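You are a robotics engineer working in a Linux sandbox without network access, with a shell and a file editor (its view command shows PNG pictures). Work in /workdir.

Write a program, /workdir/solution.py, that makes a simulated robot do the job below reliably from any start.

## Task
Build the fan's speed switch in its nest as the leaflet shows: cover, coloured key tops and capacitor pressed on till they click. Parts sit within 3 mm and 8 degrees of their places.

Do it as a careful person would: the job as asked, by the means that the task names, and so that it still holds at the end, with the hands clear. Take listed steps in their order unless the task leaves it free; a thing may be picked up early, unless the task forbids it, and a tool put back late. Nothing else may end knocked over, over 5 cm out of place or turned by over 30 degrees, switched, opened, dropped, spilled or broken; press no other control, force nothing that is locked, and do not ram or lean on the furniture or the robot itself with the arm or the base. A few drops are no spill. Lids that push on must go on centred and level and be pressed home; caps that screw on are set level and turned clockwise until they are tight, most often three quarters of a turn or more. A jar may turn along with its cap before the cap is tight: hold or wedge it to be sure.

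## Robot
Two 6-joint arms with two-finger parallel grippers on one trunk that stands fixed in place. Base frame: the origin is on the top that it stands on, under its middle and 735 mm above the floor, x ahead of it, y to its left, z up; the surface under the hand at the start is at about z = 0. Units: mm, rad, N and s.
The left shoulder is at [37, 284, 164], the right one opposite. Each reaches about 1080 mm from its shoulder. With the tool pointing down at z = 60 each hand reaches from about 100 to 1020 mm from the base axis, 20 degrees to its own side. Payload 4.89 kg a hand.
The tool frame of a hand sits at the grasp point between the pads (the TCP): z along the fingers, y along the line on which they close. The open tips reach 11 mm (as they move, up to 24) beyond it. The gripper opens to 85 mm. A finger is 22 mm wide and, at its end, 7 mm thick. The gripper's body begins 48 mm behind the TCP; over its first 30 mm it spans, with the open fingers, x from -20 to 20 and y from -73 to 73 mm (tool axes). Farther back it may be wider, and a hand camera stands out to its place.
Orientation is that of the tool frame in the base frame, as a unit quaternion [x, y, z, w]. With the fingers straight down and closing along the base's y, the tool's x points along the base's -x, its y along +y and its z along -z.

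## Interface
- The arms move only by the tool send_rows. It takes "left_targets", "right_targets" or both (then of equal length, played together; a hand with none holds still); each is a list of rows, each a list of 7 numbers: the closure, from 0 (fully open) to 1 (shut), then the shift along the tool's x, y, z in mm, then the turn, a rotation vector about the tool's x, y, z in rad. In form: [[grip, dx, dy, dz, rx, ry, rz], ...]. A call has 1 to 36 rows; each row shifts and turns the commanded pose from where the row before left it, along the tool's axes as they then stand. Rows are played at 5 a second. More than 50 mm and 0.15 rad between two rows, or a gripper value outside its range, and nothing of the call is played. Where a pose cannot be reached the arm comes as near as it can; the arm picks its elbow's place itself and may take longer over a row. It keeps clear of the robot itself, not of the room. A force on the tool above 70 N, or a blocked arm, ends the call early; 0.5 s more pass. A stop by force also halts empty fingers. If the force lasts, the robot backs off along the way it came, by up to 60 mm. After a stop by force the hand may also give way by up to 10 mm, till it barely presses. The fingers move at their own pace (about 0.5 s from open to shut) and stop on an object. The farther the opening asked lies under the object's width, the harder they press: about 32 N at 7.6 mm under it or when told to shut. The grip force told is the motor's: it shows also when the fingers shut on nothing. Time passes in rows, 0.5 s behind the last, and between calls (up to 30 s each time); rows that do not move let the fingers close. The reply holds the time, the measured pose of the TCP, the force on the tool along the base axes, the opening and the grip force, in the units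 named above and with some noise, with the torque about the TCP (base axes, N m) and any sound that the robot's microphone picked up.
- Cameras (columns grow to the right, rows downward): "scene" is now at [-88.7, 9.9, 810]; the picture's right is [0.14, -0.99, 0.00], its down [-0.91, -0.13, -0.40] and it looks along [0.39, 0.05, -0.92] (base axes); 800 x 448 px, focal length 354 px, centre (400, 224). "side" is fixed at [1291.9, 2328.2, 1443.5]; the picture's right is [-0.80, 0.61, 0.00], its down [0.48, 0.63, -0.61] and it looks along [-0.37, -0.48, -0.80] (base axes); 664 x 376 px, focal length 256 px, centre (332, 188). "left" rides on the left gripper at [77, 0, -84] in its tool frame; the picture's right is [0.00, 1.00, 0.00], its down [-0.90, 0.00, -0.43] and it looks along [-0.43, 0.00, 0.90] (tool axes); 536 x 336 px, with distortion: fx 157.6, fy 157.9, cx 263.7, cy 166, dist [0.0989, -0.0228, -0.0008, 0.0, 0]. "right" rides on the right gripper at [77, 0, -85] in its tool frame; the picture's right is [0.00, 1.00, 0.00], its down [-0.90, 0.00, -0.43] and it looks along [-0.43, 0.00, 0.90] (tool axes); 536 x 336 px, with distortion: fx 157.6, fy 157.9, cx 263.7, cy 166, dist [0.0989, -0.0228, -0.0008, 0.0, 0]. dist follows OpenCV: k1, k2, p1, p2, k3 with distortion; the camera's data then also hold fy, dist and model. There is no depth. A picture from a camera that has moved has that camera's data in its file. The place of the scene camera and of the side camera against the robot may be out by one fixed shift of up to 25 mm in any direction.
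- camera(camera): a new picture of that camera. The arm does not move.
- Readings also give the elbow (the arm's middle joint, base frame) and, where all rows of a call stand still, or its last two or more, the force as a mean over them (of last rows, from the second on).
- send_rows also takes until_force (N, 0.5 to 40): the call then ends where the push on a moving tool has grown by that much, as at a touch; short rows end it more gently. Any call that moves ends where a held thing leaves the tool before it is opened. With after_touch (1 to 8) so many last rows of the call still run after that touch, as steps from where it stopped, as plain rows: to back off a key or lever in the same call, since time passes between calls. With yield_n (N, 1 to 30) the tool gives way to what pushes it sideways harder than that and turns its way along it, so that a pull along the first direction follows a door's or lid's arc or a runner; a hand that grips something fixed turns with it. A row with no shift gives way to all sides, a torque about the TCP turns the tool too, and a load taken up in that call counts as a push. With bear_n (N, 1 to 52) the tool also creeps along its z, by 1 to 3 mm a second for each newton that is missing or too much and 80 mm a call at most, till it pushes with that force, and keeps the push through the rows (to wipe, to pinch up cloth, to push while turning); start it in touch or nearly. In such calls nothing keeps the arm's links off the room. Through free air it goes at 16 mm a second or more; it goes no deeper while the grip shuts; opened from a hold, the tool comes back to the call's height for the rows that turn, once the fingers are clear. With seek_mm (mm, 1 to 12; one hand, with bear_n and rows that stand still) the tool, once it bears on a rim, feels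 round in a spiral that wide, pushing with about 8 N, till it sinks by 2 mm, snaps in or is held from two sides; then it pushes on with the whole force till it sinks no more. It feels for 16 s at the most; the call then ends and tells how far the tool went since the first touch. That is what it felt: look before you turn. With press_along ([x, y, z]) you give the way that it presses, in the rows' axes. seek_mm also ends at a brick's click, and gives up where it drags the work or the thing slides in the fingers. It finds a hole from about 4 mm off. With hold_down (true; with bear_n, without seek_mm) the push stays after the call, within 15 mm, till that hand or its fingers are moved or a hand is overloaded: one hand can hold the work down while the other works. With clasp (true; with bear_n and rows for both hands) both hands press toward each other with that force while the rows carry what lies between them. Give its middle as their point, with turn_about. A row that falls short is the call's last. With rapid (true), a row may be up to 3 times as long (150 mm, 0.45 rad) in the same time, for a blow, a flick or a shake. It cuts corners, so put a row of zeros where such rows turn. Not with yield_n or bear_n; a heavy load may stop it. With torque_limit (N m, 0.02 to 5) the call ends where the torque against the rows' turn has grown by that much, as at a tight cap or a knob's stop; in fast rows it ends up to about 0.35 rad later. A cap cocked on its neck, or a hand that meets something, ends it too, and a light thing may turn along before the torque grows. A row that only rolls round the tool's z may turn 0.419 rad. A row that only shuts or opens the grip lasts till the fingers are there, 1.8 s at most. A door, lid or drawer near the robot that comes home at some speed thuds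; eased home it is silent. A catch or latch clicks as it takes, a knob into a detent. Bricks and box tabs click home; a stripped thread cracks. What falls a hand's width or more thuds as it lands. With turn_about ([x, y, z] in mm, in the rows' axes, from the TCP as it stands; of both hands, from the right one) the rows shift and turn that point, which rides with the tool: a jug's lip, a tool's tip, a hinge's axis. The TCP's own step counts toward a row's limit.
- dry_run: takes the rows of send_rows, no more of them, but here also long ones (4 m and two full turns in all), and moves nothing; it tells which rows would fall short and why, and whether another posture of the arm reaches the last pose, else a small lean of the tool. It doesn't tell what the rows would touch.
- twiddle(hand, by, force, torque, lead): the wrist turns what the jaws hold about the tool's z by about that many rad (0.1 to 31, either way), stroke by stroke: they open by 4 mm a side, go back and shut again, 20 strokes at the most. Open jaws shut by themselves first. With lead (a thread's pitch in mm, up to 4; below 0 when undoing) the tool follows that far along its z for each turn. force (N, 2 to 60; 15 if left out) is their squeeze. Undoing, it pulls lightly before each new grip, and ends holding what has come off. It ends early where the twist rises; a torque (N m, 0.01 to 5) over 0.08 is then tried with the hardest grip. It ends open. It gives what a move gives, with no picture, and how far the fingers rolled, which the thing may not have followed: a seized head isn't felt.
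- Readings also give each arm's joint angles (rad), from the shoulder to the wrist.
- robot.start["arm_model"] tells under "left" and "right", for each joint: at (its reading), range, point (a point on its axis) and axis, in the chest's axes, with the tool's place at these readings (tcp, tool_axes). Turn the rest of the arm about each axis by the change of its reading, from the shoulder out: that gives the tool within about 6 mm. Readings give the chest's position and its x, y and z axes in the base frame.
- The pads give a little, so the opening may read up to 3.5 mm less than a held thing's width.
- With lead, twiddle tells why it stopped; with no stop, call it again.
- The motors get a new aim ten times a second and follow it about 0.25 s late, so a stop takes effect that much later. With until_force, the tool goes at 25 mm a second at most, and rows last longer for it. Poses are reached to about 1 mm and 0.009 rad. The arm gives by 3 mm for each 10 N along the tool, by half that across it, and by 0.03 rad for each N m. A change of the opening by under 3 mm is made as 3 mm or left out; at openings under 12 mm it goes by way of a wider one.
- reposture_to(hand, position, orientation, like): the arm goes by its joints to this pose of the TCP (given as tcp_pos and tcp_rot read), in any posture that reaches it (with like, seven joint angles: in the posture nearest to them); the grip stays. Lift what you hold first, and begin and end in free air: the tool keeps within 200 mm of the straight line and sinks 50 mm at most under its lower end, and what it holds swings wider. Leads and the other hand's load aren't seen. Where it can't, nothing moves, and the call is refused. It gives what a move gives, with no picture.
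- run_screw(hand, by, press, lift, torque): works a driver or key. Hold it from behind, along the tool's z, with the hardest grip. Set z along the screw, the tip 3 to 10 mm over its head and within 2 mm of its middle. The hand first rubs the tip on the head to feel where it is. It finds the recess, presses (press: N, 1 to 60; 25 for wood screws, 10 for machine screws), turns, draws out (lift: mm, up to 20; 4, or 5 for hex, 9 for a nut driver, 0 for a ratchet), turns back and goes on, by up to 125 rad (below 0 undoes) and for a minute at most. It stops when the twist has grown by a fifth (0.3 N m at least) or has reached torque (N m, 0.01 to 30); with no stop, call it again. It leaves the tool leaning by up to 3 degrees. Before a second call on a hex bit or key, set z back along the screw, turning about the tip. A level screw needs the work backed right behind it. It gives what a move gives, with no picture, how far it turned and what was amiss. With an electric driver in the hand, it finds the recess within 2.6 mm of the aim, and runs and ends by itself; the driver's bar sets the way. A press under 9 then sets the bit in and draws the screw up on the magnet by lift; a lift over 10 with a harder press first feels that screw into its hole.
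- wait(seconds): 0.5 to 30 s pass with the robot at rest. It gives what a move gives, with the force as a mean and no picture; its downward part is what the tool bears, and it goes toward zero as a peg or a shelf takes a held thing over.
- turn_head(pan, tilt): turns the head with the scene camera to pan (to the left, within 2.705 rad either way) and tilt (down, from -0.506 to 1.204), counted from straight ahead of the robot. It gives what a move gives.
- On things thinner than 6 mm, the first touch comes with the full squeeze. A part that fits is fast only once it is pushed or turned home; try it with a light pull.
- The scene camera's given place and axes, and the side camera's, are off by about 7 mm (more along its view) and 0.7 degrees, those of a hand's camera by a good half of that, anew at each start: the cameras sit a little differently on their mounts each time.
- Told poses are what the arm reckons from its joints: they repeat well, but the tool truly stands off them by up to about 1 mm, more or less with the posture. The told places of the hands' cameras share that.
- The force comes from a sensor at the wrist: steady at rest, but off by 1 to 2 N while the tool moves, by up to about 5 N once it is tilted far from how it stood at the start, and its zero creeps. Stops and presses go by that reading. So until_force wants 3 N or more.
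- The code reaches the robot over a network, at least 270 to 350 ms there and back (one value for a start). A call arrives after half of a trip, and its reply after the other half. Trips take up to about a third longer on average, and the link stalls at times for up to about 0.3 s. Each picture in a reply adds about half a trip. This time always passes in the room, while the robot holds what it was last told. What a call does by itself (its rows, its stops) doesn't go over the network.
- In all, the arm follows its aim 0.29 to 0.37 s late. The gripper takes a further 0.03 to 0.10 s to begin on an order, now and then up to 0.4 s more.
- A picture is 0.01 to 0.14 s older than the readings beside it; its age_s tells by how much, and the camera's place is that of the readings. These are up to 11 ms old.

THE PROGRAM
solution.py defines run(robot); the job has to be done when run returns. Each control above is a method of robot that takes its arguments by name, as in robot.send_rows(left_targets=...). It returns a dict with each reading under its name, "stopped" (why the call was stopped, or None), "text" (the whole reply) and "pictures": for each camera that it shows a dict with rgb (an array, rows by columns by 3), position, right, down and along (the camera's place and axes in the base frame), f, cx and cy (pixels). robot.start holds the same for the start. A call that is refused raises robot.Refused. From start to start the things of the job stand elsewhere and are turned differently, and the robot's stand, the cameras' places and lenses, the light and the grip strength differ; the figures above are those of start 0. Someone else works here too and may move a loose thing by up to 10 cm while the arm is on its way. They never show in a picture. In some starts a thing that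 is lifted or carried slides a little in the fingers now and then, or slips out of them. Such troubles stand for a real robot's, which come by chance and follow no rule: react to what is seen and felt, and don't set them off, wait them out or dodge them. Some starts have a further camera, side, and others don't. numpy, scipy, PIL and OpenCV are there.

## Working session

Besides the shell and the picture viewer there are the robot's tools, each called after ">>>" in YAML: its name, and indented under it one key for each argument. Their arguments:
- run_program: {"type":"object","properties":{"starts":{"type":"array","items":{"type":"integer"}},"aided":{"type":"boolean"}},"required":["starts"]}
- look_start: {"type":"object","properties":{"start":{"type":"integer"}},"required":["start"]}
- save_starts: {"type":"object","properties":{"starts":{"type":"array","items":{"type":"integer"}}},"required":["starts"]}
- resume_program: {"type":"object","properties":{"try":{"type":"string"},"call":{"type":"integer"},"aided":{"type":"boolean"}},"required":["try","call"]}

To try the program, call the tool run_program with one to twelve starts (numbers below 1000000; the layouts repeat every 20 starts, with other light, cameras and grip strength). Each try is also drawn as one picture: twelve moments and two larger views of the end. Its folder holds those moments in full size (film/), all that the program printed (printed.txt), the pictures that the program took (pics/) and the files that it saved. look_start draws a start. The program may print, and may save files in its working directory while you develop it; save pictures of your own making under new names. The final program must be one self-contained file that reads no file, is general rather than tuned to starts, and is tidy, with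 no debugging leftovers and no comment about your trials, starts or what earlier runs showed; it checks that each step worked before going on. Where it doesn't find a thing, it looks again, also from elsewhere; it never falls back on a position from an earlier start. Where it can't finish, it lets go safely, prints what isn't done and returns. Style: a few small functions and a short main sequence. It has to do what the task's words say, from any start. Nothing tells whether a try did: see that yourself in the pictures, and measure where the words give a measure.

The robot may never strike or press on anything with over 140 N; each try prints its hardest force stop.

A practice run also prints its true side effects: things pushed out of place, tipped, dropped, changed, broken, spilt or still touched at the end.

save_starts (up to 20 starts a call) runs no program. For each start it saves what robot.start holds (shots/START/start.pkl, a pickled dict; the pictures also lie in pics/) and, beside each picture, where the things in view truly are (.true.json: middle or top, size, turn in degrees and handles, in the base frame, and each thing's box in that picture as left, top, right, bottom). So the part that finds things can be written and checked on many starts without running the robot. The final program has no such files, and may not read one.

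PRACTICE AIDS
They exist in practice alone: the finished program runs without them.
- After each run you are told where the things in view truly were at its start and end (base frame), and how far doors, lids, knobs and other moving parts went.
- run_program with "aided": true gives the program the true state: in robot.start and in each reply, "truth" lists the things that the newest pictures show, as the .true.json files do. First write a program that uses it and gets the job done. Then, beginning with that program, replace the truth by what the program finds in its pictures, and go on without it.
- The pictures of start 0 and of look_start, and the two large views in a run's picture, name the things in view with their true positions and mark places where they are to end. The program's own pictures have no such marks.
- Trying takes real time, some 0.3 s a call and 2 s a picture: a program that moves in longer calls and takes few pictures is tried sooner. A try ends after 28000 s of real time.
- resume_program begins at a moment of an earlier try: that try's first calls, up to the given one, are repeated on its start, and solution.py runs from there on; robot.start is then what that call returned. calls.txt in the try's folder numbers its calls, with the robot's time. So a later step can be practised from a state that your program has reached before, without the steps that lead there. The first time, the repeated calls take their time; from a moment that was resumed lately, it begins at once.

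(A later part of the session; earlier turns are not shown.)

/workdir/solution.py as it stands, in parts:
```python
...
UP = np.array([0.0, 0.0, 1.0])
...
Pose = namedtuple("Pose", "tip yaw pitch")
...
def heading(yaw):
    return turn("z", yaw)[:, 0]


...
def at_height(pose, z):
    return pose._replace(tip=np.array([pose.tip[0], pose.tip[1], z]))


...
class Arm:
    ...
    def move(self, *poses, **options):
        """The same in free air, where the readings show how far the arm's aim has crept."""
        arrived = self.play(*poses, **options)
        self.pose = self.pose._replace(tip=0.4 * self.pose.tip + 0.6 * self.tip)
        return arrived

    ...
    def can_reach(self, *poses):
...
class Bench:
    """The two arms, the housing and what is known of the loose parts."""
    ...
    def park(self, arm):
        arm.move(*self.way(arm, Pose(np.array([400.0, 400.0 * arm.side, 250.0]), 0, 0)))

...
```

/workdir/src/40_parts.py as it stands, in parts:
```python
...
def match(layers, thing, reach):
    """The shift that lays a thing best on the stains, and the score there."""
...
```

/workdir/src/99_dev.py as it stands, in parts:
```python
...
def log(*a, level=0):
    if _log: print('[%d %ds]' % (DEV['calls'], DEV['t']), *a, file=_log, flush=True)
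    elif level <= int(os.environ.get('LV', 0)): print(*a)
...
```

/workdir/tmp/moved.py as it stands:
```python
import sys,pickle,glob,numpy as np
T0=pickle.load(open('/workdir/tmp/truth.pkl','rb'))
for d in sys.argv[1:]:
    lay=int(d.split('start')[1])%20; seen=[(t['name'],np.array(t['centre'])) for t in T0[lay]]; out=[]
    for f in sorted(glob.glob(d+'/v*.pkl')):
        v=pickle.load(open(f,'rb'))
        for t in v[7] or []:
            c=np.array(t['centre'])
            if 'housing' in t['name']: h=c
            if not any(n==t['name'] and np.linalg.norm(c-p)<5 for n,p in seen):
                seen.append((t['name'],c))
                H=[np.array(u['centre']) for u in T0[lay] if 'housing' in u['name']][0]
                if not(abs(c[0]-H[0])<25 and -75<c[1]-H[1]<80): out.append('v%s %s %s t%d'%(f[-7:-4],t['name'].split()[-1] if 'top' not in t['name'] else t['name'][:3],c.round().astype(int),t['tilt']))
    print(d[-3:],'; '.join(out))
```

```bash
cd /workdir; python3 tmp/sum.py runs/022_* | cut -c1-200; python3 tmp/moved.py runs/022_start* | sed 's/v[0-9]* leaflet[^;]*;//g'
```

```text
105 1093s con+ lat+ spr1+ spr1+ sprs spr+ sprs spr+ plu+ plu+ plus plu+ plus plu1+ cov11+ red+ whi+ yels yel+ gre+ caps caps cap1+
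108 531s con1+ lat+ spr+ spr+ spr sprs spr+ spr spr spr spr spr spr spr spr
       spr [198 329s]   not taken [-0.8 -0.2  2.3] 24.0
       spr [251 406s]   not taken [-0.4 -0.5  2.1] 24.0
       spr [264 423s]   not taken [-0.4 -0.1  2.5] 24.0
       spr [277 439s]   not taken [ 0.  -0.3  2.7] 24.0
       spr [290 456s]   not taken [-0.3 -0.5  2. ] 24.0
       spr [303 472s]   not taken [ 0.3 -0.1  3.4] 24.0
111 969s con+ lat+ spr1+ spr+ sprs spr+ sprs spr+ plu2+ plu+ plus plu+ plu+ cov5+ red+ whi+ yel+ gre+ cap1+
113 1015s con+ lat+ spr1+ spr1+ sprs spr+ sprs spr+ plu+ plu+ plu+ plus plu+ cov10s cov1+ red+ whi+ yel+ gre+ cap1+
       cov [398 695s]   in hand v71 off [-0.8  0.8 -3.6] yaw -90.0 tilt 0 gap 50.0
117 927s con+ lat+ spr3+ sprs spr+ sprs spr+ sprs spr+ plu1+ plu1+ plus plu+ plu+ cov1+ red+ whi+ yel+ gre+ cap1+
122 759s con+ lat+ sprs spr+ sprs spr+ sprLs sprLs spr+ sprL sprL sprL sprL sprL sprL sprL sprL
123 1215s con1+ lat1+ spr1+ spr1+ sprs spr+ sprs spr+ plu1+ plu+ plu+ plus plu+ cov20s cov6+ red5+ whi3+ yel1+ gre9+ cap caps caps cap1+
       cov [406 682s]   in hand v71 off [-1.1  0.1 -5.4] yaw -89.0 tilt 0 gap 50.0
       cap [659 1077s]   not taken [-0.4 -0.3  0.4] 0.0
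       cap [804 1196s]   in hand v97 off [ 0.4 -0.6 -8.5] yaw -90.0 tilt 3 gap 36.0
124 977s con+ lat+ spr+ spr spr+ sprs spr+ sprs spr+ plu+ plu+ plu1+ pluLs pluLs plu+ cov2+ red1+ whi+ yel+ gre+ cap1+
       spr [181 303s]   not taken [ 0.3 -0.5  1. ] 23.9
126 1056s con+ lat+ spr+ spr+ spr+ sprs spr+ plu+ plus plu2+ plus plu+ plus plu+ cov2+ red+ whi+ yel+ gres gre+ caps caps cap1+
130 976s con con+ lat+ spr1+ sprs spr+ sprs spr+ sprs spr+ plu+ plu+ pluLs pluLs plu+ plus plu+ cov1+ red+ whi+ yel+ gre+ cap1+
       con [120 187s]     >> ['stopped in row 4 (left hand): the held thing left the tool; the commanded pose is now the measured one'] gap 0.0 tip [367.3 187.9  68.9]
       con [121 188s]   DROPPED at [367.5 187.8  69.3]
134 978s con1+ lat+ spr+ sprs spr+ sprs spr+ sprs spr+ plu+ plu+ plu+ plus plu+ cov+ red+ whi+ yel+ gre+ cap1+
135 1004s con+ lat+ spr3+ spr1+ sprs spr+ sprs spr+ plu2+ plu+ pluLs pluLs pluLs plu+ plus plu+ cov+ red+ whi+ yel+ gre+ caps cap2+
105 v005 board [ 123   57 -261] t0; v047 spring [210   0  24] t0; v063 plunger [211  -1  29] t0;  v082 yel [406  -1  19] t0; v090 capacitor [217  -1  20] t90; v092 capacitor [209  77  20] t90
108 v049 spring [260   0  24] t0
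111 v047 spring [260   0  24] t0; v063 plunger [260   1  29] t0
113 v047 spring [260  50  24] t0; v066 plunger [262  50  29] t0; v072 cover [ 363 -171   25] t0
117 v044 spring [260  50  24] t0; v065 plunger [261  50  29] t0
122 v041 spring [210   1  24] t0; v051 spring [212  60  17] t90
123 v005 board [ 122   57 -261] t0; v047 spring [210   0  24] t0; v066 plunger [209  -1  29] t0; v072 cover [ 240 -202   25] t0; v088 capacitor [306 331  20] t90; v089 capacitor [303 323  20] t90; v093 capacitor [215  40  20] t90
124 v005 board [ 173   57 -261] t0; v049 spring [260  -1  24] t0; v068 plunger [261  -2  19] t102; v070 plunger [259  -1  29] t0
126 v005 board [ 122    7 -261] t0; v050 spring [210 -50  24] t0; v058 plunger [211 -51  29] t0; v085 gre [407 -51  19] t0; v090 capacitor [214  30  20] t90; v092 capacitor [207  27  20] t90
130 v048 spring [260  51  24] t0; v069 plunger [260  50  19] t102; v071 plunger [260  48  29] t0
134 v044 spring [260  49  24] t0; v068 plunger [261  50  29] t0
135 v047 spring [260 -50  24] t0; v063 plunger [258 -56  19] t102; v065 plunger [259 -49  19] t102; v067 plunger [261 -52  29] t0; v092 capacitor [262 -54  20] t90
```

```bash
cd /workdir; W=230 ./lg runs/022_start108 | tail -32 | cut -c1-210
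```

```text
[211 346s]   gripped left [232.7 363.1  15.4] yaw -15 pitch 15 gap 10.0 open 24 F [-0.4 -0.7 -0.2]
[215 353s]   set aside True [258.8   1.7  15.6] yaw -64 pitch 15 at [-0.6  0.3 -1.3] gap 9.6
[224 362s] spring ('x', 0) [258.7   0.5  23.1] 0.0 l 0.98 ERR [-1.3  0.5 -0.9] tilt 0
[234 380s]   gripped left [258.7   0.5  27.1] yaw -90 pitch 0 gap 10.4 open 24 F [0.6 0.1 0.8]
[236 382s]   in hand v51 off [0.6 0.8 1. ] yaw -131.0 tilt 1 gap 10.4
[238 389s]     down [0. 0.] left [ 0.1 -0.1  0.3] F [ 0.  -0.1  0.4]
[238 389s]   seated [ 0.1 -0.1  0.3] click False
[247 399s] spring ('x', 0) [190.1 280.8  11.1] 0.0 l 0.95 ERR [-0.9 -0.2 -0.9] tilt 0
[248 399s]     no reach left [189.2 280.8   9.9] -0 15 ["left hand would fall short: row 3, 4 (row 3: the arm would meet the robot's body; short by 6.0 mm and 0.105 rad; no clear posture reaches the last pose f
[251 406s]   not taken [-0.4 -0.5  2.1] 24.0
[260 415s] spring ('x', 0) [190.3 281.1  11.1] 0.0 l 0.96 ERR [-0.7  0.1 -0.9] tilt 0
[261 415s]     no reach left [189.4 281.1   9.9] -0 15 ["left hand would fall short: row 3, 4 (row 3: the arm would meet the robot's body; short by 6.0 mm and 0.105 rad; no clear posture reaches the last pose f
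[264 423s]   not taken [-0.4 -0.1  2.5] 24.0
[273 432s] spring ('x', 0) [190.4 280.9  11.1] 0.0 l 0.97 ERR [-0.6 -0.1 -0.9] tilt 0
[274 432s]     no reach left [189.5 280.9   9.9] 0 15 ["left hand would fall short: row 3, 4 (row 3: the arm would meet the robot's body; short by 6.0 mm and 0.105 rad; no clear posture reaches the last pose fr
[277 439s]   not taken [ 0.  -0.3  2.7] 24.0
[286 449s] spring ('x', 0) [190.1 281.3  11.1] 0.0 l 0.96 ERR [-0.9  0.3 -0.9] tilt 0
[287 449s]     no reach left [189.2 281.3   9.9] 0 15 ["left hand would fall short: row 3, 4 (row 3: the arm would meet the robot's body; short by 6.0 mm and 0.105 rad; no clear posture reaches the last pose fr
[290 456s]   not taken [-0.3 -0.5  2. ] 24.0
[299 466s] spring ('x', 0) [190.2 281.4  11.1] 0.0 l 0.95 ERR [-0.8  0.4 -0.9] tilt 0
[300 466s]     no reach left [189.3 281.4   9.9] 0 15 ["left hand would fall short: row 3, 4 (row 3: the arm would meet the robot's body; short by 6.0 mm and 0.105 rad; no clear posture reaches the last pose fr
[303 472s]   not taken [ 0.3 -0.1  3.4] 24.0
[312 482s] spring ('x', 0) [190.2 281.1  11.1] 0.0 l 0.96 ERR [-0.8  0.1 -0.9] tilt 0
[313 482s]     no reach left [189.2 281.1   9.9] -0 15 ["left hand would fall short: row 3, 4 (row 3: the arm would meet the robot's body; short by 7.0 mm and 0.122 rad; no clear posture reaches the last pose f
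[316 490s]   not taken [-0.5  0.1  2. ] 24.0
[325 500s] spring ('x', 0) [190.1 281.3  11.1] 0.0 l 0.97 ERR [-0.9  0.3 -0.9] tilt 0
[326 500s]     no reach left [189.2 281.3   9.9] -0 15 ["left hand would fall short: row 3, 4 (row 3: the arm would meet the robot's body; short by 7.0 mm and 0.122 rad; no clear posture reaches the last pose f
[329 507s]   not taken [ 0.1 -0.1  2.3] 24.0
[338 516s] spring ('x', 0) [190.4 280.9  11.1] 0.0 l 0.95 ERR [-0.6 -0.1 -0.9] tilt 0
[339 516s]     no reach left [189.4 280.9   9.9] 0 15 ["left hand would fall short: row 3, 4 (row 3: the arm would meet the robot's body; short by 6.0 mm and 0.105 rad; no clear posture reaches the last pose fr
[342 523s]   not taken [-0.2 -0.1  2.5] 24.0
[348 531s]   END latbar [15  0 25] constr [-14   1  25] keyplu [ -50 -185   30] keyspr [  1 -12  30] keyplu [-152 -141   30] keyspr [ 1 12 30] keyplu [-119 -156   30] keyspr [ 0 36 30] keytop [  53 -165   20] k
```

```bash
cd /workdir; W=150 ./lg runs/022_start124 | grep -B3 -A3 "not taken"; echo; W=150 ./lg runs/022_start122 | grep -v "no reach" | sed -n '/^\[2[3-9][0-9] /,$p' | head -32; grep "no reach" runs/022_start122/log.txt | awk -F'[][ ]+' '$2>395 && $2<470' | sed 's/left hand would fall short: //; s/the arm would//; s/; no clear.*//' | cut -c1-130 | head -60
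```

```text
[176 293s]     no reach left [187.7 224.8   1.2] -0 0 ["left hand would fall short: row 4 (row 4: the arm would meet the robot's body; short by 21.0 m
[177 293s]     no reach left [187.7 224.8   1.2] -180 0 ["left hand would fall short: row 7 (row 7: the arm would meet the robot's body; short by 21.0
[178 293s]     no reach left [187.7 224.8   7.7] -180 0 ["left hand would fall short: row 7 (row 7: the arm would meet the robot's body; short by 14.0
[181 303s]   not taken [ 0.3 -0.5  1. ] 23.9
[190 313s] spring ('x', 0) [224.7 253.8  23.7] 0.0 l 0.98 ERR [ 0.7 -0.2 -0.3] tilt 0
[200 333s]   gripped left [224.7 253.8  27.7] yaw -90 pitch 0 gap 9.9 open 24 F [0.6 0.4 0. ]
[202 336s]   in hand v46 off [-0.3  0.7 -0.1] yaw -124.0 tilt 1 gap 9.9

[233 387s]   gripped left [132.4 300.9  10.4] yaw -141 pitch 60 gap 23.9 open 38 F [ 3.1  2.9 -3.1]
[282 412s]   set aside True [209.2  58.4  22.4] yaw 53 pitch 60 at [ 0.8 -0.5  2.3] gap 23.9
[291 424s] spring ('y', 90) [211.7  60.4  16.4] 146.0 l 0.87 ERR [-0.3  0.4 -0.6] tilt 90
[296 433s]   gripped left [210.7  61.   21.6] yaw -34 pitch 52 gap 9.5 open 18 F [-1.3  3.4  2.4]
[300 441s]   set aside True [209.2   5.3  22.2] yaw -70 pitch -38 at [-0.   0.1  0.8] gap 9.5
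[309 450s] spring ('x', 0) [210.6   1.6  23.4] 0.0 l 0.97 ERR [-0.4  0.6 -0.6] tilt 0
[319 469s]   gripped left [210.6   1.6  27.4] yaw -90 pitch 0 gap 10.4 open 24 F [-0.1 -0.1  0.6]
[321 471s]   in hand v55 off [ 0.3 -0.6 -0.1] yaw 177.0 tilt 0 gap 10.4
[323 477s]     down [0. 0.] left [ 0.1 -0.1  0.3] F [-0.1 -0.1  0.3]
[323 477s]   seated [ 0.1 -0.1  0.3] click False
[332 488s] spring ('y', 90) [135.  332.7   4.4] 59.0 l 0.87 ERR [ 1.   0.7 -0.6] tilt 90
[404 522s] spring ('y', 90) [135.2 332.2   4.4] 61.5 l 0.87 ERR [ 1.2  0.2 -0.6] tilt 90
[474 555s] spring ('y', 90) [135.3 331.9   4.4] 63.4 l 0.87 ERR [ 1.3 -0.1 -0.6] tilt 90
[545 589s] spring ('y', 90) [135.3 332.3   4.4] 65.1 l 0.88 ERR [ 1.3  0.3 -0.6] tilt 90
[616 624s] spring ('y', 90) [135.1 332.5   4.4] 63.6 l 0.87 ERR [ 1.1  0.5 -0.6] tilt 90
[685 658s] spring ('y', 90) [135.4 332.8   4.4] 65.4 l 0.87 ERR [ 1.4  0.8 -0.6] tilt 90
[756 693s] spring ('y', 90) [135.3 331.8   4.4] 61.0 l 0.87 ERR [ 1.3 -0.2 -0.6] tilt 90
[827 728s] spring ('y', 90) [135.3 332.2   4.4] 62.8 l 0.86 ERR [ 1.3  0.2 -0.6] tilt 90
[894 759s]   END latbar [14  0 25] constr [-15   0  25] keyspr [-177  332    6] tilt 90 keyplu [-106 -249   30] keyspr [  0 -12  30] keyplu [ -61 -243
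[396 500s]     no reach right [122.5 332.9  10.4] -1 60 ['right hand would fall short: row 8, 9 (row 8:  meet the other arm; short
[397 500s]     no reach right [121.7 332.9  11.9] -1 60 ['right hand would fall short: row 8, 9 (row 8:  meet the other arm; short
[405 522s]     no reach left [127.5 332.    8.7] 2 45 ["row 3, 4 (row 3:  meet the robot's body; short by 15.0 mm and 0.175 rad
[406 522s]     no reach left [127.5 332.    8.7] 2 45 ["row 3, 4 (row 3:  meet the robot's body; short by 15.0 mm and 0.175 rad
[407 522s]     no reach left [123.  328.6   8.7] 17 45 ["row 3, 4, 5 (row 3:  meet the robot's body; short by 6.0 mm and 0.087 rad
[408 522s]     no reach left [123.  328.6  10.2] 17 45 ["row 3, 4, 5 (row 3:  meet the robot's body; short by 6.0 mm and 0.087 rad
[409 522s]     no reach left [122.5 331.9   8.7] 2 45 ["row 3, 4 (row 3:  meet the robot's body; short by 21.0 mm and 0.227 rad
[410 522s]     no reach left [122.5 331.9  10.2] 2 45 ["row 3, 4 (row 3:  meet the robot's body; short by 21.0 mm and 0.227 rad
[411 522s]     no reach left [122.8 335.2   8.7] -13 45 ["row 3, 4 (row 3:  meet the robot's body; short by 6.0 mm and 0.052 rad
[412 522s]     no reach left [122.4 328.4  11.9] 17 60 ["row 4, 5 (row 4:  meet the robot's body; short by 17.0 mm and 0.227 rad
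[413 522s]     no reach left [122.8 335.2  10.2] -13 45 ["row 3, 4 (row 3:  meet the robot's body; short by 6.0 mm and 0.052 rad
[414 522s]     no reach left [122.7 331.9  10.4] 2 60 ["row 5 (row 5:  meet the robot's body; short by 61.0 mm and 0.0 rad; anothe
[415 522s]     no reach left [121.9 331.9  11.9] 2 60 ["row 5 (row 5:  meet the robot's body; short by 60.0 mm and 0.017 rad; anot
[416 522s]     no reach left [122.2 335.3  11.9] -13 60 ["row 3, 4 (row 3:  meet the robot's body; short by 4.0 mm and 0.035 rad; 
[417 522s]     no reach left [137.6 333.7  10.4] -148 60 ["row 5, 6 (row 5:  meet the robot's body; short by 6.0 mm and 0.105 rad
[418 522s]     no reach left [137.4 333.5  10.4] -148 60 ["row 5, 6 (row 5:  meet the robot's body; short by 5.0 mm and 0.105 rad
[419 522s]     no reach left [122.4 328.4  11.9] 17 60 ["row 4, 5 (row 4:  meet the robot's body; short by 17.0 mm and 0.227 rad
[420 522s]     no reach left [122.7 331.9  10.4] 2 60 ["row 5 (row 5:  meet the robot's body; short by 61.0 mm and 0.0 rad; anothe
[421 522s]     no reach left [121.9 331.9  11.9] 2 60 ["row 5 (row 5:  meet the robot's body; short by 60.0 mm and 0.017 rad; anot
[422 522s]     no reach left [122.2 335.3  11.9] -13 60 ["row 3, 4 (row 3:  meet the robot's body; short by 4.0 mm and 0.035 rad; 
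[423 522s]     no reach left [124.  338.3  10.2] -28 45 ["row 2, 3 (row 2:  meet the robot's body; short by 7.0 mm and 0.052 rad; 
[425 533s]     no reach right [135.2 332.2   0.9] 182 0 ['right hand would fall short: row 7, 8, 9 (row 7:  meet the other arm; sh
[426 533s]     no reach right [135.2 332.2   0.9] 2 0 ['right hand would fall short: row 7, 8, 9 (row 7:  meet the other arm; shor
[427 533s]     no reach right [135.2 332.2   0.9] 182 0 ['right hand would fall short: row 7, 8, 9 (row 7:  meet the other arm; sh
[428 533s]     no reach right [126.1 329.5   3.7] 17 15 ['right hand would fall short: row 7, 8, 9 (row 7:  meet the other arm; sh
[429 533s]     no reach right [131.5 332.1   3.7] 2 15 ['right hand would fall short: row 7, 8, 9 (row 7:  meet the other arm; sho
[430 533s]     no reach right [130.7 332.1   3.7] 2 15 ['right hand would fall short: row 7, 8, 9 (row 7:  meet the other arm; sho
[431 533s]     no reach right [123.2 328.7   6.4] 17 30 ['right hand would fall short: row 7, 8, 9 (row 7:  meet the other arm; sh
[432 533s]     no reach right [124.1 328.9   7.9] 17 30 ['right hand would fall short: row 7, 8, 9 (row 7:  meet the other arm; sh
[433 533s]     no reach right [128.  332.    6.4] 2 30 ['right hand would fall short: row 7, 8, 9 (row 7:  meet the other arm; sho
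[434 533s]     no reach right [125.7 332.    3.7] 2 15 ['right hand would fall short: row 7, 8, 9 (row 7:  meet the other arm; sho
[435 533s]     no reach right [135.7 332.2   3.7] 2 15 ['right hand would fall short: row 7, 8, 9 (row 7:  meet the other arm; sho
[436 533s]     no reach right [127.7 332.    6.4] 2 30 ['right hand would fall short: row 7, 8, 9 (row 7:  meet the other arm; sho
[437 533s]     no reach right [133.9 332.2   3.7] 182 15 ['right hand would fall short: row 7, 8, 9 (row 7:  meet the other arm; s
[438 533s]     no reach right [134.8 332.2   3.7] 182 15 ['right hand would fall short: row 7, 8, 9 (row 7:  meet the other arm; s
[439 533s]     no reach right [128.3 332.    5.2] 2 15 ['right hand would fall short: row 7, 8, 9 (row 7:  meet the other arm; sho
[440 533s]     no reach right [125.9 334.4   3.7] -13 15 ['right hand would fall short: row 7, 8, 9 (row 7:  meet the other arm; s
[441 533s]     no reach right [128.2 333.9   6.4] -13 30 ['right hand would fall short: row 7, 8, 9 (row 7:  meet the other arm; s
[442 533s]     no reach right [127.9 334.    6.4] -13 30 ['right hand would fall short: row 7, 8, 9 (row 7:  meet the other arm; s
[443 533s]     no reach right [128.5 333.8   5.2] -13 15 ['right hand would fall short: row 7, 8, 9 (row 7:  meet the other arm; s
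[444 533s]     no reach right [123.  328.6   8.7] 17 45 ['right hand would fall short: row 7, 8, 9 (row 7:  meet the other arm; sh
[445 533s]     no reach right [123.  328.6  10.2] 17 45 ['right hand would fall short: row 7, 8, 9 (row 7:  meet the other arm; sh
[446 533s]     no reach right [133.  332.2   6.4] 2 30 ['right hand would fall short: row 7, 8, 9 (row 7:  meet the other arm; sho
[447 533s]     no reach right [127.5 332.    8.7] 2 45 ['right hand would fall short: row 8, 9 (row 8:  meet the other arm; short 
[448 533s]     no reach right [122.7 331.9   6.4] 2 30 ['right hand would fall short: row 7, 8, 9 (row 7:  meet the other arm; sho
[449 533s]     no reach right [127.5 332.    8.7] 2 45 ['right hand would fall short: row 8, 9 (row 8:  meet the other arm; short 
[450 533s]     no reach right [123.6 331.9   7.9] 2 30 ['right hand would fall short: row 7, 8, 9 (row 7:  meet the other arm; sho
[451 533s]     no reach right [137.5 332.3   6.4] 182 30 ['right hand would fall short: row 7, 8, 9 (row 7:  meet the other arm; s
[452 533s]     no reach right [143.  332.4   8.7] 182 45 ['right hand would fall short: row 7, 8, 9 (row 7:  meet the other arm; s
[453 533s]     no reach right [143.  332.4   8.7] 182 45 ['right hand would fall short: row 7, 8, 9 (row 7:  meet the other arm; s
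[454 533s]     no reach right [137.9 333.    8.7] 197 45 ['right hand would fall short: row 6, 7, 8, 9 (row 6:  meet the other arm
[455 533s]     no reach right [137.9 333.    8.7] 197 45 ['right hand would fall short: row 6, 7, 8, 9 (row 6:  meet the other arm
[456 533s]     no reach right [142.4 334.4  10.4] 197 60 ['right hand would fall short: row 6, 7, 8, 9 (row 6:  meet the other arm
[457 533s]     no reach right [122.4 328.4  11.9] 17 60 ['right hand would fall short: row 8, 9 (row 8:  meet the other arm; short
[458 533s]     no reach right [122.5 331.9   8.7] 2 45 ['right hand would fall short: row 7, 8, 9 (row 7:  meet the other arm; sho
[459 533s]     no reach right [122.5 331.9  10.2] 2 45 ['right hand would fall short: row 7, 8, 9 (row 7:  meet the other arm; sho
[460 533s]     no reach right [143.  332.4  10.4] 182 60 ['right hand would fall short: row 6, 7, 8, 9 (row 6:  meet the other arm
[461 533s]     no reach right [142.8 332.4  10.4] 182 60 ['right hand would fall short: row 6, 7, 8, 9 (row 6:  meet the other arm
[462 533s]     no reach right [142.8 330.4  10.4] 167 60 ['right hand would fall short: row 6, 7, 8, 9 (row 6:  meet the other arm
[463 533s]     no reach right [142.6 330.5  10.4] 167 60 ['right hand would fall short: row 6, 7, 8, 9 (row 6:  meet the other arm
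```

```bash
cd /workdir; cat src/[1-8]*.py | grep -v '#DEV$' > solution.py; cat >> solution.py <<'E'
def run(robot):
    b=Bench(robot); arm=b.arms[0]
    for a in b.arms:
        a.move(at_height(a.pose,310)); b.park(a)
    arm.opening=36
    az=-52
    for dy in (-25,0,25,40):
        for pitch in (37,45,52,60):
            arm.move(Pose(arm.base+200*heading(az)+100*UP,az+dy,pitch))
            row=[]
            for z in (9,22,40,70):
                lo,hi=70,166
                for _ in range(5):
                    d=(lo+hi)/2
                    if arm.can_reach(Pose(arm.base+190*heading(az)+z*UP,az+dy,pitch),Pose(arm.base+d*heading(az)+z*UP,az+dy,pitch)): hi=d
                    else: lo=d
                row.append(int(hi))
            print(dy,pitch,row)
E
```

```text
(no output)
```

>>> run_program:
  starts: [2]
  aided: true

```text
start 2: the program ran to its end; ended at 130 s after 340 calls; force stops 0; side effects: none; picture: runs/023_start2/film.png
truly, at the start (base frame, mm): latch bar middle [380.0, 190.0, 19.0], turned -90.0 degrees; contact strip middle [325.0, 190.0, 19.0], turned -90.0 degrees; key plunger middle [204.0, -249.0, 29.0], turned 4.0 degrees; key plunger middle [249.0, -243.0, 29.0], turned -168.0 degrees; key plunger middle [129.0, -165.0, 17.0], turned 94.0 degrees; key plunger middle [161.0, -322.0, 29.0], turned -38.0 degrees; red key top middle [451.0, -22.0, 19.0], turned -164.0 degrees; white key top middle [373.0, -100.0, 19.0], turned -52.0 degrees; yellow key top middle [294.0, -268.0, 19.0], turned 113.0 degrees; green key top middle [306.0, -390.0, 19.0], turned 63.0 degrees; switch cover middle [346.0, -255.0, 25.0], turned -91.0 degrees; run capacitor middle [408.0, 320.0, 20.0], turned -127.0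 degrees; speed switch leaflet middle [582.0, 0.0, 133.0], turned -90.0 degrees; speed switch board middle [310.0, 0.0, 11.0], turned -90.0 degrees; switch housing middle [310.0, -20.0, 29.0], turned -90.0 degrees
truly, at the end (base frame, mm): latch bar middle [380.0, 190.0, 19.0], turned -90.0 degrees; contact strip middle [325.0, 190.0, 19.0], turned -90.0 degrees; key plunger middle [204.0, -249.0, 29.0], turned 4.0 degrees; key plunger middle [249.0, -243.0, 29.0], turned -168.0 degrees; key plunger middle [129.0, -165.0, 17.0], turned 94.0 degrees; red key top middle [451.0, -22.0, 19.0], turned -164.0 degrees; white key top middle [373.0, -100.0, 19.0], turned -52.0 degrees; yellow key top middle [294.0, -268.0, 19.0], turned 113.0 degrees; green key top middle [306.0, -390.0, 19.0], turned 63.0 degrees; switch cover middle [346.0, -255.0, 25.0], turned -91.0 degrees; run capacitor middle [408.0, 320.0, 20.0], turned -127.0 degrees; speed switch board middle [310.0, 0.0, 11.0], turned -90.0 degrees; switch housing middle [310.0, -20.0, 29.0], turned -90.0 degrees
-25 37 [103, 115, 118, 115]
-25 45 [100, 115, 118, 112]
-25 52 [97, 115, 115, 112]
-25 60 [88, 112, 115, 109]
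0 37 [97, 106, 109, 103]
0 45 [91, 103, 106, 103]
0 52 [88, 103, 106, 103]
0 60 [82, 103, 103, 100]
25 37 [109, 112, 118, 112]
25 45 [97, 112, 115, 112]
25 52 [94, 112, 115, 109]
25 60 [85, 112, 112, 109]
40 37 [139, 139, 136, 121]
40 45 [112, 121, 121, 118]
40 52 [100, 121, 121, 118]
40 60 [94, 118, 121, 115]
```

```bash
cd /workdir; cat > tmp/inh.py <<'E'
import sys,re,numpy as np
from collections import defaultdict
D=defaultdict(list);H=defaultdict(list)
for d in sys.argv[1:]:
    k=None
    for l in open(d+'/log.txt'):
        h=re.match(r"\[.*?\] ([a-z ]+) \('([xy])'",l)
        if h: k=h[1].split()[-1] if 'top' in h[1] else h[1][:5]
        if 'in hand' in l:
            v=list(map(float,re.search(r'off \[([^\]]*)\]',l)[1].split()))+[int(re.search(r'tilt (\d+)',l)[1])]
            if k=='capac': v[2]+=4
            D[k].append(v); dz=v[2]
            if abs(v[2])>1.6 or v[3]>2 or max(abs(v[0]),abs(v[1]))>2: print(d[5:],k,v)
        if '  down' in l: H[k].append(round(float(re.search(r'left \[([^\]]*)\]',l)[1].split()[2])+dz))
for k,v in D.items():
    v=np.array(v); print(k,len(v),'mean',v.mean(0).round(1),'sd',v.std(0).round(1),'stops',dict(zip(*[a.tolist() for a in np.unique(H[k],return_counts=True)])))
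E
python3 tmp/inh.py runs/021_* runs/022_*; ./lg runs/021_start100 | grep -A7 "white key top ("| cut -c1-130;  ./lg runs/022_start123 | grep -v "no reach" | grep -A24 "cover (" | cut -c1-130 | head -24
```

```text
021_start100 top [0.6, 0.3, 3.3, 1]
021_start100 capac [-0.9, 2.2, 0.7000000000000002, 4]
021_start101 top [-0.3, -0.4, 1.7, 0]
021_start101 top [0.3, 0.2, 1.7, 1]
021_start109 plung [0.1, 0.2, 1.8, 1]
021_start109 plung [-0.1, 0.7, 1.7, 1]
021_start109 top [0.9, -0.2, 1.8, 0]
021_start109 top [0.1, -0.2, 1.8, 0]
021_start109 top [0.2, 0.5, 2.1, 0]
021_start112 top [-0.5, -0.1, 1.5, 4]
022_start111 plung [-0.0, 0.5, 2.1, 0]
022_start111 cover [0.2, -0.4, 1.8, 0]
022_start111 top [-0.4, 1.1, 1.7, 0]
022_start111 top [0.7, -0.1, 2.5, 0]
022_start111 top [0.7, 1.0, 1.7, 0]
022_start111 top [0.8, 0.3, 2.5, 0]
022_start113 cover [-0.8, 0.8, -3.6, 0]
022_start123 cover [-1.1, 0.1, -5.4, 0]
022_start123 capac [0.4, -0.6, -4.5, 3]
022_start130 top [0.5, -0.4, 1.7, 1]
022_start135 plung [-0.5, 0.1, 1.8, 1]
022_start135 plung [-0.1, -0.1, 2.0, 2]
conta 24 mean [ 0.2 -0.   0.6  0.1] sd [0.5 0.5 0.6 0.3] stops {0: 11, 1: 12, 2: 1, 10: 1, 11: 2, 12: 1, 13: 1, 28: 1, 29: 1}
latch 20 mean [-0.1  0.3  0.4  0.1] sd [0.5 0.6 0.5 0.3] stops {0: 11, 1: 8, 2: 1, 11: 1, 28: 2, 29: 2}
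sprin 76 mean [-0.2  0.   0.5  0.7] sd [0.5 0.5 0.5 0.5] stops {-1: 2, 0: 48, 1: 23, 2: 3, 14: 13, 15: 4}
plung 62 mean [-0.1 -0.3  0.8  0.9] sd [0.4 0.5 0.6 0.5] stops {0: 29, 1: 30, 2: 3, 10: 4, 11: 8}
cover 17 mean [-0.2  0.   0.2  0.3] sd [0.6 0.6 1.8 0.5] stops {1: 3, 2: 18, 3: 3, 12: 3, 20: 1, 23: 1, 24: 7, 25: 5}
top 59 mean [0.  0.  1.2 0.2] sd [0.5 0.4 0.6 0.7] stops {0: 17, 1: 37, 2: 5, 5: 4, 6: 1, 7: 1, 8: 1}
capac 16 mean [-0.5 -0.5 -0.1  1.2] sd [0.6 1.  1.4 1. ] stops {0: 1, 1: 2, 2: 1, 3: 2, 4: 6, 5: 7, 6: 2, 7: 2, 8: 8, 9: 4}
[528 930s] white key top ('x', 0) [374.  -88.5  17.9] 0.0 l 0.99 ERR [ 0.   0.5 -1.1] tilt 0
[539 950s]   gripped right [374.  -88.5  14.4] yaw -90 pitch 0 gap 18.4 open 33 F [-0.2 -0.8  0.9]
[541 953s]   in hand v85 off [0.6 0.3 3.3] yaw 16.0 tilt 1 gap 18.4
[543 959s]     down [0. 0.] left [ 0.8 -0.  -1.1] F [ 0.1 -0.3  0. ]
[544 960s]     press [310.2  12.   58. ] [-0.3 -0.3 -0.4] False
[545 961s]     press [310.4  12.3  57.5] [-0.5 -0.5  3.5] False
   ...(3) [546 963s]     press [310.   11.7  56.3] [-0.3 -0.3  4.9] True
[547 964s]   seated [ 0.5 -0.2 -3.6] click True
[400 666s] cover ('x', 0) [ 385.8 -220.7   25.2] 0.3 l 0.98 ERR [ 0.8 -0.7  0.2] tilt 0
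[404 679s]   gripped right [ 385.8 -220.7   24.4] yaw 90 pitch 0 gap 50.0 open 64 F [-0.2 -0.2  0.4]
[406 682s]   in hand v71 off [-1.1  0.1 -5.4] yaw -89.0 tilt 0 gap 50.0
[408 685s]     down [0. 0.] left [ 0.1  0.5 28.4] F [-0.1  0.2  0.2]
[410 688s]     probe [311.4   0.6  62.2] F [1.1 0.2 1.8] T [-8. -1.  6.]
[412 691s]     probe [312.    0.7  63.1] F [0.  0.2 1.3] T [19.  2. -2.]
[413 692s]     down [0.9 0. ] left [ 0.9  0.3 28.9] F [ 0.1 -0.1  0.5]
[415 695s]     probe [311.9   0.9  62.7] F [-0.4 -0.3  2.5] T [13.  8.  3.]
[417 699s]     probe [312.7   0.2  63. ] F [ 0.3 -0.6  2.1] T [15.  6.  0.]
   ...(3) [419 702s]     probe [310.9  -0.1  62.5] F [0.6 0.9 1.5] T [-6.  2.  0.]
[420 707s]     down [0. 0.] left [ 0.2 -0.3  6.6] F [-0.2  0.2  0.4]
[422 710s]     probe [311.3   0.6  40.9] F [-0.6 -0.9  2.1] T [14. -5.  0.]
[424 713s]     probe [311.4  -0.3  40.9] F [-0.8 -0.2  2.4] T [18. -8.  0.]
   ...(3) [426 716s]     probe [311.3  -0.9  40.8] F [-0.2  1.4  1.5] T [ 17. -17.   0.]
[427 718s]     down [ 0.  -1.8] left [ 0.1 -1.4  6.5] F [-0.3  0.5  1. ]
[429 721s]     probe [310.7  -0.8  40.7] F [1.1 1.  2.8] T [12. -2. -2.]
[431 723s]     probe [311.   -1.1  41. ] F [0.2 4.9 1.4] T [ 18. -12.  -4.]
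[432 725s]     down [ 0.  -2.7] left [ 0.  -1.5  6.8] F [ 0.   4.4 -0.1]
[434 728s]     probe [311.4  -1.4  41.2] F [-0.7  9.4  1.2] T [18. -1.  1.]
[435 729s]     down [ 0.  -2.7] left [ 0.3 -1.5  6.9] F [-0.4  5.4  0.3]
[437 732s]     probe [311.4  -1.6  41.2] F [-0.5 11.6  1.8] T [22. -6.  2.]
[439 735s]     probe [311.2  -2.   41.7] F [-0.4 14.8  2.8] T [36. -5.  1.]
   ...(9) [453 756s]     probe [311.1  -4.2  41.3] F [-0.6 11.5  1.5] T [24. -4.  1.]
[457 762s]   set aside True [ 240.4 -200.4   23.9] yaw 51 pitch 0 at [ 0.5 -2.1  5.9] gap 50.0
```

```bash
cd /workdir; ./lg runs/022_start135 | grep -v "no reach" | grep -A2 "plunger ('y'" | cut -c1-130; ./lg runs/022_start126 | grep -v "no reach" | grep -A2 "capacitor ("| cut -c1-130; ./lg runs/022_start123 | grep -v "no reach" | grep -A2 "capacitor ("| cut -c1-130; for s in 105 123 126 135 124; do grep -c "no reach" runs/022_start$s/log.txt; done
```

```text
[343 543s] plunger ('y', 102) [ 175.9 -298.6    6.3] 171.8 l 0.96 ERR [ 1.9 -1.6 -0.7] tilt 102
[356 556s]   gripped right [ 178.8 -300.8   10.3] yaw 142 pitch 60 gap 10.0 open 40 F [-0.5  2.6  1.9]
[361 563s]   set aside True [260.1 -52.7  23.1] yaw 92 pitch 60 at [-0.5 -0.4 -0.7] gap 10.0
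[370 573s] plunger ('y', 102) [258.8 -56.8  18.3] 83.8 l 0.96 ERR [ 0.8 -0.8 -0.7] tilt 102
[374 580s]   gripped right [258.8 -56.8  12.8] yaw 84 pitch 0 gap 15.6 open 30 F [ 0.8  0.6 -0.2]
[378 585s]   set aside True [260.4 -50.3  12.9] yaw 92 pitch 0 at [-0.3  0.1 -0.7] gap 15.6
[387 595s] plunger ('y', 102) [260.4 -49.9  18.3] 92.2 l 0.97 ERR [ 1.4 -0.9 -0.7] tilt 102
[392 604s]   gripped right [260.7 -58.5  22.2] yaw 92 pitch 59 gap 15.6 open 30 F [-0.6  2.5  0. ]
[398 612s]   set aside True [260.4 -52.6  19. ] yaw 92 pitch -38 at [ 0.4 -0.6 -1.3] gap 15.6
[569 938s] capacitor ('x', 90) [397.5 241.9  19.4] 239.0 l 0.95 ERR [-2.5  0.9 -0.6] tilt 90
[574 947s]   gripped left [397.5 241.9  12.9] yaw -31 pitch 0 gap 36.0 open 50 F [-0.7 -0.8 -1.1]
[611 966s]   set aside True [210.6  30.1  12.6] yaw -9 pitch 0 at [0.3 0.6 0.1] gap 36.0
[620 976s] capacitor ('x', 90) [210.3  30.8  19.4] 260.6 l 0.96 ERR [-3.7  0.8 -0.6] tilt 90
[629 988s]   gripped left [210.3  30.8  12.9] yaw -9 pitch 0 gap 36.0 open 50 F [-1.6  0.1 -0.7]
[669 1009s]   set aside True [210.7  29.8  13. ] yaw -129 pitch 0 at [-0.1  0.2  0.1] gap 36.0
[678 1020s] capacitor ('x', 90) [210.   29.2  19.4] 140.2 l 0.95 ERR [ 3.   2.2 -0.6] tilt 90
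[683 1031s]   gripped left [207.7  26.5  22.4] yaw 50 pitch 60 gap 36.0 open 50 F [0.  0.3 1.3]
[685 1036s]   in hand v94 off [-0.9 -1.4 -2.6] yaw -90.0 tilt 1 gap 36.0
[654 1066s] capacitor ('x', 90) [321.9 390.8  19.4] 229.7 l 0.90 ERR [15.9 59.8 -0.6] tilt 90
[659 1077s]   gripped left [321.9 390.8  12.9] yaw -40 pitch 0 gap 0.0 open 50 F [-0.5  0.1 -0.6]
[659 1077s]   not taken [-0.4 -0.3  0.4] 0.0
[674 1094s] capacitor ('x', 90) [300.9 324.8  19.4] 227.5 l 0.95 ERR [-2.1  1.8 -0.6] tilt 90
[679 1102s]   gripped left [300.9 324.8  12.9] yaw -42 pitch 0 gap 36.4 open 50 F [-0.7  0.2  0.6]
[720 1122s]   set aside True [211.   39.9  13.2] yaw -8 pitch 0 at [ 1.  -0.3 -0.1] gap 36.4
[729 1133s] capacitor ('x', 90) [211.2  40.1  19.4] 262.3 l 0.95 ERR [-3.8  0.1 -0.6] tilt 90
[738 1144s]   gripped left [211.2  40.1  12.9] yaw -8 pitch 0 gap 36.0 open 50 F [-0.7  0.3  0. ]
[787 1167s]   set aside True [210.2  39.5  12.5] yaw 52 pitch 0 at [ 0.3 -0.   0.3] gap 36.0
[796 1179s] capacitor ('x', 90) [210.7  39.   19.4] 322.1 l 0.95 ERR [-2.3 -4.  -0.6] tilt 90
[802 1188s]   gripped left [212.1  40.7  21.6] yaw -128 pitch 52 gap 36.0 open 50 F [-0.6 -0.4  0.8]
[804 1196s]   in hand v97 off [ 0.4 -0.6 -8.5] yaw -90.0 tilt 3 gap 36.0
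63
88
80
19
17
```

```bash
cd /workdir; grep "no reach" runs/022_start126/log.txt | awk -F'[][ ]+' '$2>574 && $2<611' | sed 's/left hand would fall short: //; s/the arm would//; s/; no clear.*//' | cut -c15-150 | awk 'NR%4==1'; grep "no reach" runs/022_start135/log.txt | awk -F'[][ ]+' '$2>356 && $2<398' | sed 's/right hand would fall short: //; s/the arm would//; s/; no clear.*//' | cut -c1-150;  grep -c "set aside False" runs/022_*/log.txt | tr '\n' ' '; grep "set aside" runs/022_start126/log.txt | tail -2 | cut -c1-60
```

```text
 no reach left [214.2 -50.9  22.4] -192 60 ["row 7, 8 (row 7:  meet the robot's body; short by 44.0 mm and 0.419 rad
 no reach left [214.2 -49.1  22.4] -162 60 ["row 6, 7 (row 6:  meet the robot's body; short by 28.0 mm and 0.209 rad
 no reach left [213.2 -47.6  22.4] -132 60 ['row 5, 6 (row 5:  meet the other arm; short by 59.0 mm and 0.349 rad
 no reach left [211.6 -46.8  22.4] -102 60 ['row 5, 6 (row 5:  meet the other arm; short by 29.0 mm and 0.122 rad
 no reach left [214.2 -10.8  22.4] -191 60 ["row 7, 8 (row 7:  meet the robot's body; short by 42.0 mm and 0.436 rad
 no reach left [214.   -9.   22.4] -161 60 ["row 6, 7 (row 6:  meet the robot's body; short by 24.0 mm and 0.192 rad
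 no reach left [213.   -7.5  22.4] -131 60 ['row 5, 6 (row 5:  meet the other arm; short by 41.0 mm and 0.244 rad
 no reach left [211.4  -6.8  22.4] -101 60 ['row 5, 6 (row 5:  meet the other arm; short by 19.0 mm and 0.087 rad
 no reach left [214.1  29.3  22.4] -189 60 ["row 7, 8 (row 7:  meet the robot's body; short by 39.0 mm and 0.436 rad; another posture of
[357 556s]     no reach right [265.5 -57.8  22.8] 122 67 ['row 4, 5 (row 4:  meet the other arm; short by 7.0 mm and 0.017 rad; another posture of the
[394 604s]     no reach right [258.7 -52.3  19. ] 62 -38 ["row 6, 7 (row 6:  meet the robot's body; short by 47.0 mm and 0.0 rad; another posture of t
runs/022_start105/log.txt:0 runs/022_start108/log.txt:0 runs/022_start111/log.txt:0 runs/022_start113/log.txt:0 runs/022_start117/log.txt:0 runs/022_start122/log.txt:0 runs/022_start123/log.txt:0 runs/022_start124/log.txt:0 runs/022_start126/log.txt:0 runs/022_start130/log.txt:0 runs/022_start134/log.txt:0 runs/022_start135/log.txt:0 [611 966s]   set aside True [210.6  30.1  12.6] yaw -9 pitch
[669 1009s]   set aside True [210.7  29.8  13. ] yaw -129 pi
```

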